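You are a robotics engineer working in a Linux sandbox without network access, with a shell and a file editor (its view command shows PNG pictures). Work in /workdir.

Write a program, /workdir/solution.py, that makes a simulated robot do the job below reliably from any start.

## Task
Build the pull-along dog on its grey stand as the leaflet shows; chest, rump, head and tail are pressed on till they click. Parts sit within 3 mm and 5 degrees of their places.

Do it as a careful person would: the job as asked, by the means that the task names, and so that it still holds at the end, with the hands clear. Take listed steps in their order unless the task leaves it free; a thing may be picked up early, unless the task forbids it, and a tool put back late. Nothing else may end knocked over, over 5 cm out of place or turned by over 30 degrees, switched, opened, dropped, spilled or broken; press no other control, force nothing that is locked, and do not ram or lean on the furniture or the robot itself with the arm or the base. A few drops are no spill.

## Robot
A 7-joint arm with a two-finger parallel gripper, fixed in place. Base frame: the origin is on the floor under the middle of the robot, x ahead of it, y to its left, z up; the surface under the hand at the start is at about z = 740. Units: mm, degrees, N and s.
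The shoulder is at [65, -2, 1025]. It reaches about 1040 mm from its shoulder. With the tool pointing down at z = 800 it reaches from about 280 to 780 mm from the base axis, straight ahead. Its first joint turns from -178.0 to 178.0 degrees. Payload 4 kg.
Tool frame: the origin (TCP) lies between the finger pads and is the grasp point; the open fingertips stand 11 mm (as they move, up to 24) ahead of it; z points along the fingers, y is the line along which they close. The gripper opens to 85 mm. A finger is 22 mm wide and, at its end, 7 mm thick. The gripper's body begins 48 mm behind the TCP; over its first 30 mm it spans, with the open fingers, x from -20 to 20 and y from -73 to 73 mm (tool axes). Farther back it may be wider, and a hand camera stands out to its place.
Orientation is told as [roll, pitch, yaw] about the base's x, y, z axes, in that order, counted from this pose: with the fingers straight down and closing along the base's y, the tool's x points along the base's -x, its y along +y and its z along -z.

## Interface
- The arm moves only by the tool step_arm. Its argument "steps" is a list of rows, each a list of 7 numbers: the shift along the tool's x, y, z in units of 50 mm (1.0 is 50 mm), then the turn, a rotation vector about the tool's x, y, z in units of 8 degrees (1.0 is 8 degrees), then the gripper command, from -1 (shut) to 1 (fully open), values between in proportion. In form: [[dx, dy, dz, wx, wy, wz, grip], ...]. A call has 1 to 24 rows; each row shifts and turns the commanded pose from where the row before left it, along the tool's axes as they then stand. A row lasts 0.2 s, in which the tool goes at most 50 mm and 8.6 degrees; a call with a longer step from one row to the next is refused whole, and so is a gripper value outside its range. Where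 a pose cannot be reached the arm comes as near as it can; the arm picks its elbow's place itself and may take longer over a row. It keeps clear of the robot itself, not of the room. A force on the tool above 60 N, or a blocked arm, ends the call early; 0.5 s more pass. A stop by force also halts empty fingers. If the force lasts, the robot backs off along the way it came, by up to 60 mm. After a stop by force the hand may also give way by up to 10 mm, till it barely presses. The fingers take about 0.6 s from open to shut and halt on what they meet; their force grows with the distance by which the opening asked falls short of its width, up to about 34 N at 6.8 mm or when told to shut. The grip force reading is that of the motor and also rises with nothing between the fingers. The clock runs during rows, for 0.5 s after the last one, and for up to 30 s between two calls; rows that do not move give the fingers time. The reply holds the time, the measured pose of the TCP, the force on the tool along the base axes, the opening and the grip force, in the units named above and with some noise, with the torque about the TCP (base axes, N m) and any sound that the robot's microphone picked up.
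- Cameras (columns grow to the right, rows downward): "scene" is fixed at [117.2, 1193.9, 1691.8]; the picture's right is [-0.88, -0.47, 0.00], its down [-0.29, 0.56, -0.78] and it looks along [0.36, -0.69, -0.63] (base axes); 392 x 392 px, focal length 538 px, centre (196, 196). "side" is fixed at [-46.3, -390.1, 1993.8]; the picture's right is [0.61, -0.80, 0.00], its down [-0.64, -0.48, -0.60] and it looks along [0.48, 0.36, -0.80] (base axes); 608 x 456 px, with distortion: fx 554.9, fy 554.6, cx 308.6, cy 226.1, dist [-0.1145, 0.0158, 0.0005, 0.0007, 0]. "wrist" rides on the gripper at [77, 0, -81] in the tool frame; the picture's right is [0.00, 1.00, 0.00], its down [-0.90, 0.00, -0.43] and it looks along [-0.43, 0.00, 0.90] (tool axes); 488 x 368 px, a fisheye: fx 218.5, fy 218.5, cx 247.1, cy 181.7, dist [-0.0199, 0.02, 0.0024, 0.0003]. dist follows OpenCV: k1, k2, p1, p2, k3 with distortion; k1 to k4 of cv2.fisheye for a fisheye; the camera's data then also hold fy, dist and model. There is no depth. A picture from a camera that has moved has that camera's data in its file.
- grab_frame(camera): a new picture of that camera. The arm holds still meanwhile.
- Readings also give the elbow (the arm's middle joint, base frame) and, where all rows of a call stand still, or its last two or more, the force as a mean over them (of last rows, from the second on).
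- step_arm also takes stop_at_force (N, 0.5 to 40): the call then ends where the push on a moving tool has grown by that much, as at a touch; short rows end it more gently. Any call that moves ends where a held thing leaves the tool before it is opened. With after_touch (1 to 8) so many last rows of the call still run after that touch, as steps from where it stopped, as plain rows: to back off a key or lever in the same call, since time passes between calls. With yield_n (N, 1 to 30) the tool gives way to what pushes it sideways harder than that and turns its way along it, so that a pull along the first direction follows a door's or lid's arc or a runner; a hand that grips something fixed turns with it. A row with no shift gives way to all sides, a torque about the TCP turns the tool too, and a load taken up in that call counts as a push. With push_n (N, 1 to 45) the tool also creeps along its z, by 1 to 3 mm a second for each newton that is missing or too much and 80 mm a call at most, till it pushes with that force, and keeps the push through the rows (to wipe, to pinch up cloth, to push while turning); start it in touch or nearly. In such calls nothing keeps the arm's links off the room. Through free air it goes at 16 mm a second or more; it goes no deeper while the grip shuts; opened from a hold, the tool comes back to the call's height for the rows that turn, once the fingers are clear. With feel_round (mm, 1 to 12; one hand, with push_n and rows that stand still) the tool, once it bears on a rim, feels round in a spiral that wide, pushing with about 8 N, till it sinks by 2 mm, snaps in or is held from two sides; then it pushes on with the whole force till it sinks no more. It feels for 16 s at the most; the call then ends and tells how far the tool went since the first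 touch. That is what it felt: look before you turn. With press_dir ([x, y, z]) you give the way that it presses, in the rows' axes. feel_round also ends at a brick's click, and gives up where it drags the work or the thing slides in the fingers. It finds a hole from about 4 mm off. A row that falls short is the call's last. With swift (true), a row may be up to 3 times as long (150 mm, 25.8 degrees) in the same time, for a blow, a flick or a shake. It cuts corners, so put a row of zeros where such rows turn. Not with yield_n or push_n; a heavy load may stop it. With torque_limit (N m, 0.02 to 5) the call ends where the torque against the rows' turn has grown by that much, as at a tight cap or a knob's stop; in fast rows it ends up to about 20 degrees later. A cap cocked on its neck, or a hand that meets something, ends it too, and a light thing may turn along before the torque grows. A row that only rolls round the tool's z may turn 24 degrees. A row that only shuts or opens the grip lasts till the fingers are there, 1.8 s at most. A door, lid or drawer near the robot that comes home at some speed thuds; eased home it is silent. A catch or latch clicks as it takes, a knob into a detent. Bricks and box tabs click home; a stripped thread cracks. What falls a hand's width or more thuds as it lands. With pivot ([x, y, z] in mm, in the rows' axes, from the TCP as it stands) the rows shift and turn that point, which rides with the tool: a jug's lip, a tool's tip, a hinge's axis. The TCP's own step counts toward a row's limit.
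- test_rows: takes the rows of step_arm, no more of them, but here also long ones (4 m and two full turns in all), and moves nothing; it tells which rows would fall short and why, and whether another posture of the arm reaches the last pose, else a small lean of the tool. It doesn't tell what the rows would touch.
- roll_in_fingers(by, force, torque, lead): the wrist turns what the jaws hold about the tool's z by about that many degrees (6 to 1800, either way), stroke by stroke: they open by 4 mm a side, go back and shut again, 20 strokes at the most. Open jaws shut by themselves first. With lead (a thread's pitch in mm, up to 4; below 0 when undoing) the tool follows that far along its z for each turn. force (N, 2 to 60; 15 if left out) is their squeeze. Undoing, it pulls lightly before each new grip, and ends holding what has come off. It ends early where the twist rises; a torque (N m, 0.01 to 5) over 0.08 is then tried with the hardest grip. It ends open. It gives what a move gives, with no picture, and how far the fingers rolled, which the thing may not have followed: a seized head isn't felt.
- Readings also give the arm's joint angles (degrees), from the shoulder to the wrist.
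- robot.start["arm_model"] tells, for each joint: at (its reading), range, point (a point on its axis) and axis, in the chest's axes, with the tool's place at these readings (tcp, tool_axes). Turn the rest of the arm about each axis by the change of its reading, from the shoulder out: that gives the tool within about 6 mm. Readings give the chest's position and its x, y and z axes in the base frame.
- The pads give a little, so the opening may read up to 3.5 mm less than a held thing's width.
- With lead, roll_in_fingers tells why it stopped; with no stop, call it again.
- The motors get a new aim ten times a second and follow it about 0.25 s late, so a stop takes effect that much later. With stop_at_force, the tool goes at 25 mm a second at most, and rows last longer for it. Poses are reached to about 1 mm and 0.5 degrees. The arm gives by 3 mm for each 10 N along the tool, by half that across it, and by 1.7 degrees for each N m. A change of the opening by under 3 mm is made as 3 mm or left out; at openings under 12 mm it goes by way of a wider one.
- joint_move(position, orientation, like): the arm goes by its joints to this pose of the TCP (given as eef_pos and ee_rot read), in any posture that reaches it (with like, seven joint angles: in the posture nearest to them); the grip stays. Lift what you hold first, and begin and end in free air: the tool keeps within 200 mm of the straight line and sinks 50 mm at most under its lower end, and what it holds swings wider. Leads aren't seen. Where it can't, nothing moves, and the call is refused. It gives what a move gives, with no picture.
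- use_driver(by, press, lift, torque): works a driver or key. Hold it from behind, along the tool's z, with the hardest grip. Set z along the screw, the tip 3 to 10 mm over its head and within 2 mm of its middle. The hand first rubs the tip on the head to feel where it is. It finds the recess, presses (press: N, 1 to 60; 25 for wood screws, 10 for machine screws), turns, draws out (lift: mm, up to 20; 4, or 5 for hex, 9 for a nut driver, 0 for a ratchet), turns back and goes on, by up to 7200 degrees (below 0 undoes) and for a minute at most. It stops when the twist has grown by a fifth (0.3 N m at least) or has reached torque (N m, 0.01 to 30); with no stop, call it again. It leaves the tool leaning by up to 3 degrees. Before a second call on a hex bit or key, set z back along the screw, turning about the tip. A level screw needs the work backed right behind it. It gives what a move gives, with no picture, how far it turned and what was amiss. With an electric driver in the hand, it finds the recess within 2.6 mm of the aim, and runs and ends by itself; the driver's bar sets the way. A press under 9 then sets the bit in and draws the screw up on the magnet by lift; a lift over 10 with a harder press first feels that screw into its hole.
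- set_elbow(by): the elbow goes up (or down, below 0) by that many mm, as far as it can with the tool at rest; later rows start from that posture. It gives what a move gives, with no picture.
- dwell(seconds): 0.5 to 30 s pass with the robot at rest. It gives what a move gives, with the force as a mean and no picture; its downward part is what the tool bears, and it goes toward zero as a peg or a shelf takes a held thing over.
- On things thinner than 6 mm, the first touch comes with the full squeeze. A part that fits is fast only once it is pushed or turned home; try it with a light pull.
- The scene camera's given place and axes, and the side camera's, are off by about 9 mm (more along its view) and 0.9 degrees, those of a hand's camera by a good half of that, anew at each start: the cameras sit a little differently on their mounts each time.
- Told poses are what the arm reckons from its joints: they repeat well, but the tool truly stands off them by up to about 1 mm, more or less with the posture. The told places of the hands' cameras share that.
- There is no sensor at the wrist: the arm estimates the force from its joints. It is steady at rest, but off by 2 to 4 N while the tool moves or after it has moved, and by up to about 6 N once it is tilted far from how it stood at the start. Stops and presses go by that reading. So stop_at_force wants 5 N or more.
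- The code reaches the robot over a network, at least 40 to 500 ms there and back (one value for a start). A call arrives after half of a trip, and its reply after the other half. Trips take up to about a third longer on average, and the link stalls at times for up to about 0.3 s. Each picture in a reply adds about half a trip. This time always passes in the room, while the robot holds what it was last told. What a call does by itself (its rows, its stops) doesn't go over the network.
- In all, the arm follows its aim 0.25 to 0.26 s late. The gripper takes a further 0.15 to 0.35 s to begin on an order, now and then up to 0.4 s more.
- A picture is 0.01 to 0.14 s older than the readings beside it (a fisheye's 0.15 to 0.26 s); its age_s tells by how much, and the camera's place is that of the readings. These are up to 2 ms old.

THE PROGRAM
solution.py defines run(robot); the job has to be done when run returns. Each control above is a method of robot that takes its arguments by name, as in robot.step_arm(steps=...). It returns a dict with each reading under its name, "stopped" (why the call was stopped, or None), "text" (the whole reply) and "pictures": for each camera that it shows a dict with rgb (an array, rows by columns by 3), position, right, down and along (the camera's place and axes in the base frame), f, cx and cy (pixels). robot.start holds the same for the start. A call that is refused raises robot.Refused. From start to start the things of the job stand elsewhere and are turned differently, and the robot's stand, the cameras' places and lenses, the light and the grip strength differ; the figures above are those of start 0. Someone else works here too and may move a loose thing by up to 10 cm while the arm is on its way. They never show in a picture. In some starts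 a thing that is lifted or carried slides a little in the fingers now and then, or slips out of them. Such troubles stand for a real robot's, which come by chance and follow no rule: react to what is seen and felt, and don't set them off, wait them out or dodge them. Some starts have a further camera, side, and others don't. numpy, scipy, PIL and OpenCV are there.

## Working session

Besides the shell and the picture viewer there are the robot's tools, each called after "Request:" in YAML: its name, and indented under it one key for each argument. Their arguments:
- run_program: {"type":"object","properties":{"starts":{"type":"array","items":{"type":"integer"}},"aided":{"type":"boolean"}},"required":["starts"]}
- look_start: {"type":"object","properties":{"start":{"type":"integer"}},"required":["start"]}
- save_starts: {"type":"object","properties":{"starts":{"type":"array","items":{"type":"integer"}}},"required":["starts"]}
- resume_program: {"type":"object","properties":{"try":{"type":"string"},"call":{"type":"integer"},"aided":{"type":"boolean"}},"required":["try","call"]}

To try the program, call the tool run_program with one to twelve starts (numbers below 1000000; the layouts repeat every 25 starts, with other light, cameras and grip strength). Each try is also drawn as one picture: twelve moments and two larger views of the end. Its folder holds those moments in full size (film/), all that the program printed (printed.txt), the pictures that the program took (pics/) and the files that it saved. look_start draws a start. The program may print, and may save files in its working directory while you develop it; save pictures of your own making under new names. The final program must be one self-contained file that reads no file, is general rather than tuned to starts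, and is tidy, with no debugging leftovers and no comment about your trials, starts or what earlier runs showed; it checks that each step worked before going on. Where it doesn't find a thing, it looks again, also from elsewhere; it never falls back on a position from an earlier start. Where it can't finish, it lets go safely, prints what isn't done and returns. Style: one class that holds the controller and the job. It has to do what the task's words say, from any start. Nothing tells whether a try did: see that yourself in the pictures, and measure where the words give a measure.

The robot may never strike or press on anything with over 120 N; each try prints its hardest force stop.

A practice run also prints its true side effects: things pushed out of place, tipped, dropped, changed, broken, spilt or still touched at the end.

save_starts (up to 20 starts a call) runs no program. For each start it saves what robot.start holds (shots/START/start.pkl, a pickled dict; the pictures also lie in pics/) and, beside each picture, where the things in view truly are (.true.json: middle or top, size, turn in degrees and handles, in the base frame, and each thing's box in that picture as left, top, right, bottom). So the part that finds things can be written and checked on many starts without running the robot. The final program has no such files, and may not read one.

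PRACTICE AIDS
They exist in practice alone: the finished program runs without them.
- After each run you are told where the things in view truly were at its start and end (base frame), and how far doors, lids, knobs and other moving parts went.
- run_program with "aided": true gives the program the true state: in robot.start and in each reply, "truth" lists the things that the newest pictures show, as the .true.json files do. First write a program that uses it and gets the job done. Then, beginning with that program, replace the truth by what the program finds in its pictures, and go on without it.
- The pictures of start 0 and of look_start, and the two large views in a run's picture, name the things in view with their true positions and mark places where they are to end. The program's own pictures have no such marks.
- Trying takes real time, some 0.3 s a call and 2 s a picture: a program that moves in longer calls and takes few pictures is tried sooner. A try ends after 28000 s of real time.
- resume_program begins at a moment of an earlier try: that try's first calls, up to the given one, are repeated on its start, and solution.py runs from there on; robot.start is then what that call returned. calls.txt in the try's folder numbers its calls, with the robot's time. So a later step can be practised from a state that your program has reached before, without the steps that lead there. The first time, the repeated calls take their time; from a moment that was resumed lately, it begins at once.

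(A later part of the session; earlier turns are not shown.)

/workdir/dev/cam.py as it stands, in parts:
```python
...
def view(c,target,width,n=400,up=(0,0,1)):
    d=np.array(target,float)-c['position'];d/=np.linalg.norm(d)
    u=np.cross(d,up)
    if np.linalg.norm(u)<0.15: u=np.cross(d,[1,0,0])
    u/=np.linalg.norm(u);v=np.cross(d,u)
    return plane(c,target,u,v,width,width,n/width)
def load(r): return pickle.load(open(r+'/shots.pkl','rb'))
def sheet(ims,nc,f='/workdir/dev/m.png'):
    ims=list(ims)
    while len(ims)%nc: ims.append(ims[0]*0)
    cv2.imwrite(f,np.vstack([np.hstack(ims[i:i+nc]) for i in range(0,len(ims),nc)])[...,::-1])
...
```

Request:
run_program:
  starts: [10,14,15,19]
  aided: true

```text
start 10: the program ran to its end; ended at 168 s after 64 calls; force stops 0; side effects: none; picture: runs/008_start10/film.png
truly, at the start (base frame, mm): toy chassis middle [517.0, 514.0, 755.0], turned 74.0 degrees; pair of toy wheels middle [676.0, 342.0, 762.0], turned -93.0 degrees; pair of toy wheels middle [754.0, 437.0, 762.0], turned -100.0 degrees; toy collar middle [436.0, 323.0, 745.0], turned -83.0 degrees; toy ear middle [554.0, -118.0, 746.0], turned 1.0 degrees; toy ear middle [700.0, -110.0, 746.0], turned 102.0 degrees; toy dog chest middle [589.0, -278.0, 760.0], turned -2.0 degrees; spotted toy rump middle [723.0, 42.0, 762.0], turned 2.0 degrees; toy dog head middle [775.0, 131.0, 761.0], turned 135.0 degrees; toy tail middle [838.0, -268.0, 811.0], turned -73.0 degrees; peg block middle [824.0, -220.0, 765.0], turned -73.0 degrees
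truly, at the end (base frame, mm): toy chassis middle [517.0, 514.0, 755.0], turned 74.0 degrees; pair of toy wheels middle [676.0, 342.0, 762.0], turned -93.0 degrees; pair of toy wheels middle [754.0, 437.0, 762.0], turned -100.0 degrees; toy collar middle [436.0, 323.0, 745.0], turned -83.0 degrees; toy ear middle [554.0, -118.0, 746.0], turned 1.0 degrees; toy ear middle [700.0, -110.0, 746.0], turned 102.0 degrees; toy dog chest middle [589.0, -278.0, 760.0], turned -2.0 degrees; spotted toy rump middle [723.0, 42.0, 762.0], turned 2.0 degrees; toy dog head middle [775.0, 131.0, 761.0], turned 135.0 degrees; toy tail middle [838.0, -268.0, 811.0], turned -73.0 degrees; peg block middle [824.0, -220.0, 765.0], turned -73.0 degrees
 [ 554. -116.  920.] -> [ 554.3 -115.9  920.8] [0.0, -25.1, -90.1] F [-0.6, -0.3, 0.6] gap 85.1 None [ 0. 34. -2. 90. 30. 61. 72.]
jm [ 552. -119.  920.] 93.3 [ -24.   24.    0.  108.  -32.   34. -112.] [ -21.   24.    3.  108.  -34.   35. -110.] None
go [ 552.1 -118.7  811.2] -> [ 553.  -117.8  812.1] [0.0, -25.2, 19.7] F [1.5, -0.2, 1.4] gap 85.1 None [-32.  37. -11. 114. -45.  15. -94.]
go [ 552.1 -118.7  920. ] -> [ 551.6 -118.7  919.3] [-0.1, -25.2, 19.8] F [0.2, -0.6, 1.1] gap 85.1 None [ -22.   24.    3.  109.  -35.   34. -109.]
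jm [ 555. -119.  920.] 102.6 [-20.  50.   0.  57. -10.  96. -24.] [-20.  50.  -1.  57. -10.  95. -24.] None
go [ 555.4 -119.4  811.2] -> [ 555.8 -119.5  811. ] [0.1, -24.9, 134.9] F [0.7, -1.0, 1.9] gap 85.1 None [-20.  57.  -1.  63. -10.  82. -22.]
go [ 555.4 -119.4  920. ] -> [ 555.4 -119.2  920.3] [0.1, -24.7, 134.9] F [0.2, -0.1, 0.3] gap 85.1 None [-20.  50.  -0.  57. -10.  95. -24.]
jm [ 555. -117.  920.] 111.0 [-2. 45.  0. 67. 18. 85. 43.] [-3. 45. -0. 68. 18. 85. 43.] None
go [ 555.4 -116.6  811.2] -> [ 555.6 -116.5  811.5] [0.0, -25.2, -135.0] F [0.2, 0.7, -0.2] gap 85.1 None [-2. 53.  0. 73. 19. 72. 39.]
go [ 555.4 -116.6  920. ] -> [ 555.6 -116.2  919.4] [0.0, -25.1, -135.0] F [-0.3, 0.7, -0.4] gap 85.1 None [-3. 45. -0. 67. 18. 85. 43.]
jm [ 561. -120.  920.] 122.8 [ -9.  21.   0. 128. 145.  13.  26.] [-11.  21.  -2. 128. 141.  13.  30.] None
go [ 560.8 -120.5  785.9] -> [ 560.6 -120.5  786. ] [0.0, -41.9, -19.8] F [2.7, -0.7, 1.1] gap 85.1 None [-20.  45. -15. 132. 158.  41.  17.]
go [ 560.8 -120.5  920. ] -> [ 560.3 -121.   919.2] [-0.1, -41.9, -19.8] F [0.9, 0.0, 1.1] gap 85.1 None [-13.  21.  -4. 128. 141.  13.  31.]
jm [ 561. -117.  920.] 147.2 [ -25.   22.    0.  126. -106.   20.  -50.] [ -25.   22.    0.  126. -106.   20.  -50.] None
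go [ 561.2 -117.4  785.9] -> [ 561.2 -116.8  785.6] [-0.2, -42.0, 5.3] F [2.0, -1.8, 1.7] gap 85.1 None [ -10.   45.   20.  131. -136.   45.  -21.]
go [ 561.2 -117.4  920. ] -> [ 560.7 -118.   920. ] [0.2, -41.9, 4.8] F [1.9, -0.3, 1.2] gap 85.1 None [ -26.   22.   -1.  126. -105.   20.  -51.]
jm [ 560. -114.  920.] 158.8 [-34.  28.   0. 115. -69.  40. -59.] [-33.  28.   2. 114. -70.  41. -59.] None
go [ 560.2 -114.4  785.9] -> [ 560.1 -114.5  786. ] [0.2, -41.9, 29.9] F [1.9, -0.9, 1.8] gap 85.1 None [-36.  46.  -3. 118. -96.  36. -24.]
go [ 560.2 -114.4  920. ] -> [ 559.1 -113.7  920.3] [0.1, -41.9, 29.9] F [2.6, -1.3, 2.6] gap 85.1 None [-30.  27.   5. 115. -71.  42. -58.]

start 14: the program ran to its end; ended at 113 s after 49 calls; force stops 0; side effects: none; picture: runs/008_start14/film.png
truly, at the start (base frame, mm): toy chassis middle [438.0, 150.0, 755.0], turned 89.0 degrees; pair of toy wheels middle [722.0, 222.0, 762.0], turned -92.0 degrees; pair of toy wheels middle [567.0, 189.0, 762.0], turned -80.0 degrees; toy collar middle [743.0, 320.0, 745.0], turned -130.0 degrees; toy ear middle [740.0, -262.0, 746.0], turned 174.0 degrees; toy ear middle [553.0, 8.0, 747.0], turned 154.0 degrees; toy dog chest middle [768.0, -453.0, 760.0], turned 82.0 degrees; spotted toy rump middle [447.0, -219.0, 762.0], turned -169.0 degrees; toy dog head middle [581.0, -135.0, 761.0], turned 168.0 degrees; toy tail middle [570.0, -425.0, 811.0], turned -99.0 degrees
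truly, at the end (base frame, mm): toy chassis middle [438.0, 150.0, 755.0], turned 89.0 degrees; pair of toy wheels middle [722.0, 222.0, 762.0], turned -92.0 degrees; pair of toy wheels middle [567.0, 189.0, 762.0], turned -80.0 degrees; toy collar middle [743.0, 320.0, 745.0], turned -130.0 degrees; toy ear middle [740.0, -262.0, 746.0], turned 174.0 degrees; toy ear middle [553.0, 8.0, 747.0], turned 154.0 degrees; toy dog chest middle [768.0, -453.0, 760.0], turned 82.0 degrees; spotted toy rump middle [447.0, -219.0, 762.0], turned -169.0 degrees; toy dog head middle [581.0, -135.0, 761.0], turned 168.0 degrees; toy tail middle [570.0, -425.0, 811.0], turned -99.0 degrees; pull-along dog leaflet middle [892.0, 38.0, 873.0], turned -89.0 degrees; peg block middle [578.0, -376.0, 765.0], turned -99.0 degrees
88. -0. 61. 92.] [-2. 31. -0. 88.  0. 60. 92.] None
go [553.  -17.7 807. ] -> [552.5 -17.2 806.4] [0.1, 0.0, -90.1] F [2.1, 1.0, 2.4] gap 85.1 None [-2. 41.  0. 95. -0. 44. 92.]
go [553.  -17.7 920. ] -> [553.5 -17.9 921. ] [0.2, -0.1, -90.1] F [0.9, 0.3, -1.5] gap 85.1 None [-2. 31.  1. 88. -0. 60. 93.]
jm [527.   8. 920.] 52.0 [ 1. 28.  0. 93. -0. 58. -1.] [ 1. 28.  0. 93.  0. 58. -1.] None
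go [527.3   8.  807. ] -> [526.8   8.2 806.8] [0.1, 0.0, -179.9] F [-1.0, 0.0, 1.5] gap 85.1 None [  1.  38.   0. 101.  -0.  41.  -1.]
go [527.3   8.  920. ] -> [526.5   8.2 920.6] [0.1, 0.1, -179.9] F [1.6, -2.1, -1.1] gap 85.1 None [ 1. 28.  0. 94.  0. 58. -1.]
jm [553.   6. 920.] 63.7 [-14.  35.  -0.  87. -27.  67. -63.] [-13.  35.   2.  87. -28.  67. -62.] None
go [553.    6.  812.2] -> [552.3   5.3 811.6] [0.3, -25.0, 89.7] F [2.5, -0.4, 1.4] gap 85.1 None [-15.  45.  -1.  93. -30.  53. -56.]
go [553.   6. 920.] -> [553.1   5.2 919.6] [0.2, -24.8, 89.7] F [1.3, 0.7, 1.3] gap 85.1 None [-14.  35.   1.  87. -27.  67. -63.]
jm [553.  10. 920.] 76.0 [16. 36.  0. 86. 26. 68. 62.] [15. 36. -1. 86. 26. 68. 62.] None
go [553.   10.  812.2] -> [553.   10.  812.7] [-0.1, -25.1, -90.1] F [0.1, 1.6, 2.7] gap 85.1 None [16. 45.  1. 92. 29. 54. 54.]
go [553.  10. 920.] -> [552.4  10.6 920.3] [0.0, -24.9, -90.1] F [0.6, -0.4, 2.9] gap 85.1 None [15. 36. -2. 86. 27. 68. 61.]
jm [551.   7. 920.] 90.5 [  -6.   20.    0.  114.  -26.   25. -133.] [  -6.   20.    0.  114.  -26.   25. -132.] None
go [551.1   7.3 812.2] -> [550.8   6.4 812.6] [0.0, -25.1, 19.8] F [2.2, 0.2, 0.7] gap 85.1 None [ -17.   35.  -15.  120.  -36.    4. -118.]
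go [551.1   7.3 920. ] -> [550.8   7.8 919.3] [0.0, -25.0, 19.7] F [3.4, -0.6, 2.1] gap 85.1 None [  -4.   20.    2.  114.  -27.   25. -132.]
jm [554.   7. 920.] 99.9 [ -8.  46.   0.  66. -15.  89. -34.] [ -9.  46.  -0.  66. -14.  88. -34.] None
go [554.4   6.6 812.2] -> [554.3   6.9 811.5] [0.2, -25.3, 135.2] F [2.3, 0.0, 2.4] gap 85.1 None [ -8.  54.  -0.  72. -15.  76. -30.]
go [554.4   6.6 920. ] -> [554.    6.  918.6] [0.2, -25.1, 135.1] F [1.7, 0.2, -0.4] gap 85.1 None [ -8.  46.   0.  66. -14.  89. -33.]
jm [554.   9. 920.] 109.2 [10. 46.  0. 65. 14. 89. 32.] [ 9. 46. -1. 65. 14. 90. 32.] None
go [554.4   9.4 812.2] -> [554.7   9.  812.1] [0.0, -24.9, -134.7] F [1.2, 1.5, 1.4] gap 85.1 None [ 9. 54. -1. 72. 15. 76. 29.]
go [554.4   9.4 920. ] -> [554.8  10.1 920.3] [0.1, -24.7, -134.7] F [1.0, 0.4, 0.2] gap 85.1 None [ 9. 46. -1. 66. 15. 89. 32.]

start 15: the program ran to its end; ended at 82 s after 39 calls; force stops 0; side effects: none; picture: runs/008_start15/film.png
truly, at the start (base frame, mm): toy chassis middle [552.0, 455.0, 755.0], turned 91.0 degrees; pair of toy wheels middle [711.0, 158.0, 762.0], turned -98.0 degrees; pair of toy wheels middle [642.0, 245.0, 762.0], turned -119.0 degrees; toy collar middle [542.0, 242.0, 745.0], turned -105.0 degrees; toy ear middle [681.0, 23.0, 767.0], turned 27.0 degrees; toy ear middle [756.0, -156.0, 746.0], turned -23.0 degrees; toy dog chest middle [394.0, -226.0, 760.0], turned -146.0 degrees; spotted toy rump middle [699.0, -387.0, 762.0], turned 107.0 degrees; toy dog head middle [626.0, -163.0, 761.0], turned -6.0 degrees; toy tail middle [790.0, -367.0, 811.0], turned -84.0 degrees
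truly, at the end (base frame, mm): toy chassis middle [552.0, 455.0, 755.0], turned 91.0 degrees; pair of toy wheels middle [711.0, 158.0, 762.0], turned -98.0 degrees; pair of toy wheels middle [642.0, 245.0, 762.0], turned -119.0 degrees; toy collar middle [542.0, 242.0, 745.0], turned -105.0 degrees; toy ear middle [681.0, 23.0, 767.0], turned 27.0 degrees; toy ear middle [756.0, -156.0, 746.0], turned -23.0 degrees; toy dog chest middle [394.0, -226.0, 760.0], turned -146.0 degrees; spotted toy rump middle [699.0, -387.0, 762.0], turned 107.0 degrees; toy dog head middle [626.0, -163.0, 761.0], turned -6.0 degrees; toy tail middle [790.0, -367.0, 811.0], turned -84.0 degrees; pull-along dog leaflet middle [937.0, 118.0, 873.0], turned -95.0 degrees; peg block middle [785.0, -318.0, 765.0], turned -84.0 degrees
 86. -24.] None
{'name': 'toy ear', 'centre': [681.0, 23.0, 767.0], 'size': [26.0, 22.0, 44.0], 'yaw': 27.0, 'tilt': 7, 'foot_top_z': [744.0, 790.0]}
jm [681.  49. 920.] 20.5 [  4.  49.   0.  54.  -0.  77. -94.] [  4.  49.   1.  54.  -1.  77. -94.] None
go [681.   48.7 827. ] -> [681.3  47.8 827.8] [-0.1, 0.1, 90.0] F [-2.2, -1.7, -2.7] gap 85.0 None [  4.  54.  -0.  62.   0.  64. -95.]
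go [681.   48.7 920. ] -> [681.3  49.4 919.1] [-0.2, 0.1, 90.0] F [-0.9, -1.3, 0.0] gap 85.0 None [  5.  49.   0.  55.  -0.  76. -94.]
jm [681.  -3. 920.] 34.3 [-0. 49.  0. 55. -0. 76. 90.] [-1. 49. -2. 55.  2. 76. 89.] None
go [681.   -2.7 827. ] -> [680.9  -2.4 826.4] [0.0, 0.3, -89.7] F [-0.6, -0.3, -1.2] gap 85.0 None [-2. 54. -3. 62.  2. 64. 89.]
go [681.   -2.7 920. ] -> [680.6  -1.9 919.7] [0.0, 0.3, -89.7] F [-1.3, -2.4, -2.0] gap 85.0 None [-1. 48. -1. 55.  1. 76. 90.]
jm [655.  23. 920.] 43.5 [ 2. 45. -0. 63.  0. 73. -2.] [ 2. 45.  1. 63. -0. 73. -2.] None
go [655.3  23.  827. ] -> [655.4  22.6 827. ] [0.2, 0.0, 180.0] F [-2.4, 1.8, -0.4] gap 85.0 None [ 2. 50.  1. 70. -0. 60. -2.]
go [655.3  23.  920. ] -> [655.8  22.9 920.8] [0.2, 0.1, 180.0] F [1.1, -0.2, -1.6] gap 85.0 None [ 2. 45.  1. 63. -0. 73. -2.]
jm [681.  21. 920.] 51.7 [-10.  51.  -0.  55. -25.  80. -74.] [-10.  51.   0.  55. -25.  80. -74.] None
go [681.   21.  832.2] -> [681.   20.7 832.5] [-0.1, -25.0, 89.8] F [-1.3, 0.0, -1.0] gap 85.0 None [-10.  56.   0.  61. -26.  69. -69.]
go [681.  21. 920.] -> [680.9  20.7 921.2] [-0.1, -24.8, 89.8] F [-2.3, 0.5, -2.3] gap 85.0 None [-10.  51.   1.  55. -26.  80. -74.]
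jm [681.  25. 920.] 63.2 [14. 53.  0. 51. 24. 83. 71.] [14. 53. -2. 51. 26. 83. 71.] None
go [681.   25.  832.2] -> [681.3  25.6 833.7] [0.0, -25.2, -90.1] F [-2.0, -1.6, 0.2] gap 85.0 None [14. 58. -1. 57. 26. 73. 66.]
go [681.  25. 920.] -> [680.9  25.1 920.5] [0.2, -24.9, -90.0] F [-1.8, -2.5, -0.9] gap 85.0 None [13. 53. -2. 52. 26. 83. 71.]
jm [679.  22. 920.] 78.3 [  -3.   34.   -0.   90.  -17.   34. -145.] [  -2.   34.    2.   90.  -18.   35. -144.] None
go [679.1  22.3 832.2] -> [679.3  22.3 832.7] [-0.1, -25.0, 20.1] F [-4.2, -0.3, -0.5] gap 85.0 None [  -4.   42.   -2.   94.  -22.   22. -138.]
go [679.1  22.3 920. ] -> [679.2  22.  920.2] [-0.1, -24.9, 20.1] F [-1.2, -1.5, -2.6] gap 85.0 None [  -2.   34.    2.   90.  -18.   35. -144.]
no ik [np.float64(682.4483232445646), np.float64(21.551676755435423), 920]
no ik [np.float64(682.4483232445646), np.float64(24.448323244564577), 920]

start 19: the program ran to its end; ended at 96 s after 44 calls; force stops 0; side effects: none; picture: runs/008_start19/film.png
truly, at the start (base frame, mm): toy chassis middle [454.0, -102.0, 755.0], turned 72.0 degrees; pair of toy wheels middle [701.0, -111.0, 762.0], turned -63.0 degrees; pair of toy wheels middle [718.0, 95.0, 762.0], turned -59.0 degrees; toy collar middle [636.0, 225.0, 745.0], turned 47.0 degrees; toy ear middle [626.0, -506.0, 746.0], turned -71.0 degrees; toy ear middle [584.0, -263.0, 768.0], turned -82.0 degrees; toy dog chest middle [525.0, -473.0, 760.0], turned 173.0 degrees; spotted toy rump middle [480.0, -330.0, 762.0], turned -39.0 degrees; toy dog head middle [728.0, -259.0, 761.0], turned -36.0 degrees; toy tail middle [759.0, -506.0, 811.0], turned -93.0 degrees
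truly, at the end (base frame, mm): toy chassis middle [454.0, -102.0, 755.0], turned 72.0 degrees; pair of toy wheels middle [701.0, -111.0, 762.0], turned -63.0 degrees; pair of toy wheels middle [718.0, 95.0, 762.0], turned -59.0 degrees; toy collar middle [636.0, 225.0, 745.0], turned 47.0 degrees; toy ear middle [626.0, -506.0, 746.0], turned -71.0 degrees; toy ear middle [584.0, -263.0, 768.0], turned -82.0 degrees; toy dog chest middle [525.0, -473.0, 760.0], turned 173.0 degrees; spotted toy rump middle [480.0, -330.0, 762.0], turned -39.0 degrees; toy dog head middle [728.0, -259.0, 761.0], turned -36.0 degrees; toy tail middle [759.0, -506.0, 811.0], turned -93.0 degrees; peg block middle [762.0, -456.0, 765.0], turned -93.0 degrees; pull-along dog leaflet middle [928.0, -268.0, 873.0], turned -90.0 degrees
.3] gap 85.2 None [-23.  42.   2.  69.  -2.  70. -64.]
jm [ 584. -289.  920.] 35.1 [-29.  45.  -0.  62.   0.  73. 119.] [-29.  45.  -0.  62.   0.  73. 119.] None
go [ 584.  -288.7  828. ] -> [ 583.8 -288.9  827.7] [0.0, 0.1, -90.1] F [0.5, -0.3, -1.4] gap 85.2 None [-30.  51.  -1.  69.   1.  60. 118.]
go [ 584.  -288.7  920. ] -> [ 584.  -288.2  920.3] [0.1, 0.1, -90.1] F [-0.6, -0.9, -2.4] gap 85.2 None [-29.  45.   0.  62.  -0.  73. 119.]
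jm [ 558. -263.  920.] 44.6 [-28.  40.   0.  72.  -0.  68.  28.] [-28.  40.  -0.  72.   0.  68.  28.] None
go [ 558.3 -263.   828. ] -> [ 558.1 -263.3  828.1] [0.0, 0.0, -179.9] F [-0.9, -0.8, -1.1] gap 85.2 None [-28.  46.   0.  78.   0.  56.  28.]
go [ 558.3 -263.   920. ] -> [ 558.8 -262.7  920.7] [0.0, 0.1, -179.9] F [-0.3, -2.0, -2.2] gap 85.2 None [-28.  40.  -0.  72.   0.  68.  28.]
jm [ 584. -265.  920.] 53.5 [-37.  56.  -0.  45. -20.  94. -52.] [-37.  56.   1.  45. -20.  94. -52.] None
go [ 584.  -265.   833.2] -> [ 584.4 -264.9  833.5] [0.0, -25.1, 90.0] F [-0.1, 0.8, -0.4] gap 85.2 None [-37.  60.   1.  52. -20.  84. -48.]
go [ 584. -265.  920.] -> [ 584.1 -265.6  920.6] [-0.1, -24.8, 89.9] F [0.3, -1.1, -2.9] gap 85.2 None [-37.  56.   1.  46. -20.  94. -51.]
jm [ 584. -261.  920.] 65.0 [-14.  39.  -0.  80.  29.  58.  89.] [-14.  39.  -0.  80.  30.  58.  89.] None
go [ 584.  -261.   833.2] -> [ 584.7 -260.6  833.4] [-0.1, -24.6, -90.0] F [0.3, -1.2, -3.7] gap 85.2 None [-14.  46.   1.  85.  32.  48.  83.]
go [ 584. -261.  920.] -> [ 583.5 -261.   919.9] [0.1, -24.5, -90.0] F [2.1, -2.4, -4.0] gap 85.2 None [-15.  39.  -1.  80.  29.  58.  89.]
jm [ 582. -264.  920.] 79.2 [ -38.   35.    0.   88.  -29.   47. -104.] [ -37.   35.    2.   88.  -31.   48. -102.] None
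go [ 582.1 -263.7  833.2] -> [ 583.  -263.5  833.5] [0.1, -25.0, 19.7] F [0.1, 0.3, 0.2] gap 85.2 None [-39.  42.  -2.  93. -35.  36. -96.]
go [ 582.1 -263.7  920. ] -> [ 581.9 -264.   920.3] [0.1, -24.9, 19.6] F [1.1, -0.7, -1.5] gap 85.2 None [ -36.   35.    3.   88.  -31.   48. -103.]
no ik [np.float64(585.4483232445646), np.float64(-264.44832324456456), 920]
jm [ 585. -262.  920.] 91.6 [-15.  53.   0.  51.  22.  89.  57.] [-16.  53.  -1.  51.  22.  89.  57.] None
go [ 585.4 -261.6  833.2] -> [ 585.7 -260.9  834.4] [-0.2, -25.2, -134.7] F [0.6, -1.3, -1.0] gap 85.2 None [-16.  58.  -0.  57.  22.  79.  53.]
go [ 585.4 -261.6  920. ] -> [ 585.  -262.3  919.4] [-0.3, -25.1, -134.6] F [1.0, 1.5, -3.1] gap 85.2 None [-16.  53.  -1.  51.  22.  89.  58.]
```

```bash
cd /workdir; python3 - <<'E'
import sys; sys.path.insert(0,'/workdir/dev')
from cam import *
ims=[]
for n,P,idx,w in ((10,[554,-118,748],[11,12,13,9],65),(14,[553,8,750],[3,6,7,8],100),(15,[681,23,767],[3,6,7,8],100),(19,[584,-263,768],[3,6,7,8],100)):
    S=load(f'runs/008_start{n}')
    for i in idx:
        im=view(S[i],P,w,400); ims.append((255*(im/255.)**0.7).astype(np.uint8))
sheet(ims,4)
E
```

```text
(no output)
```

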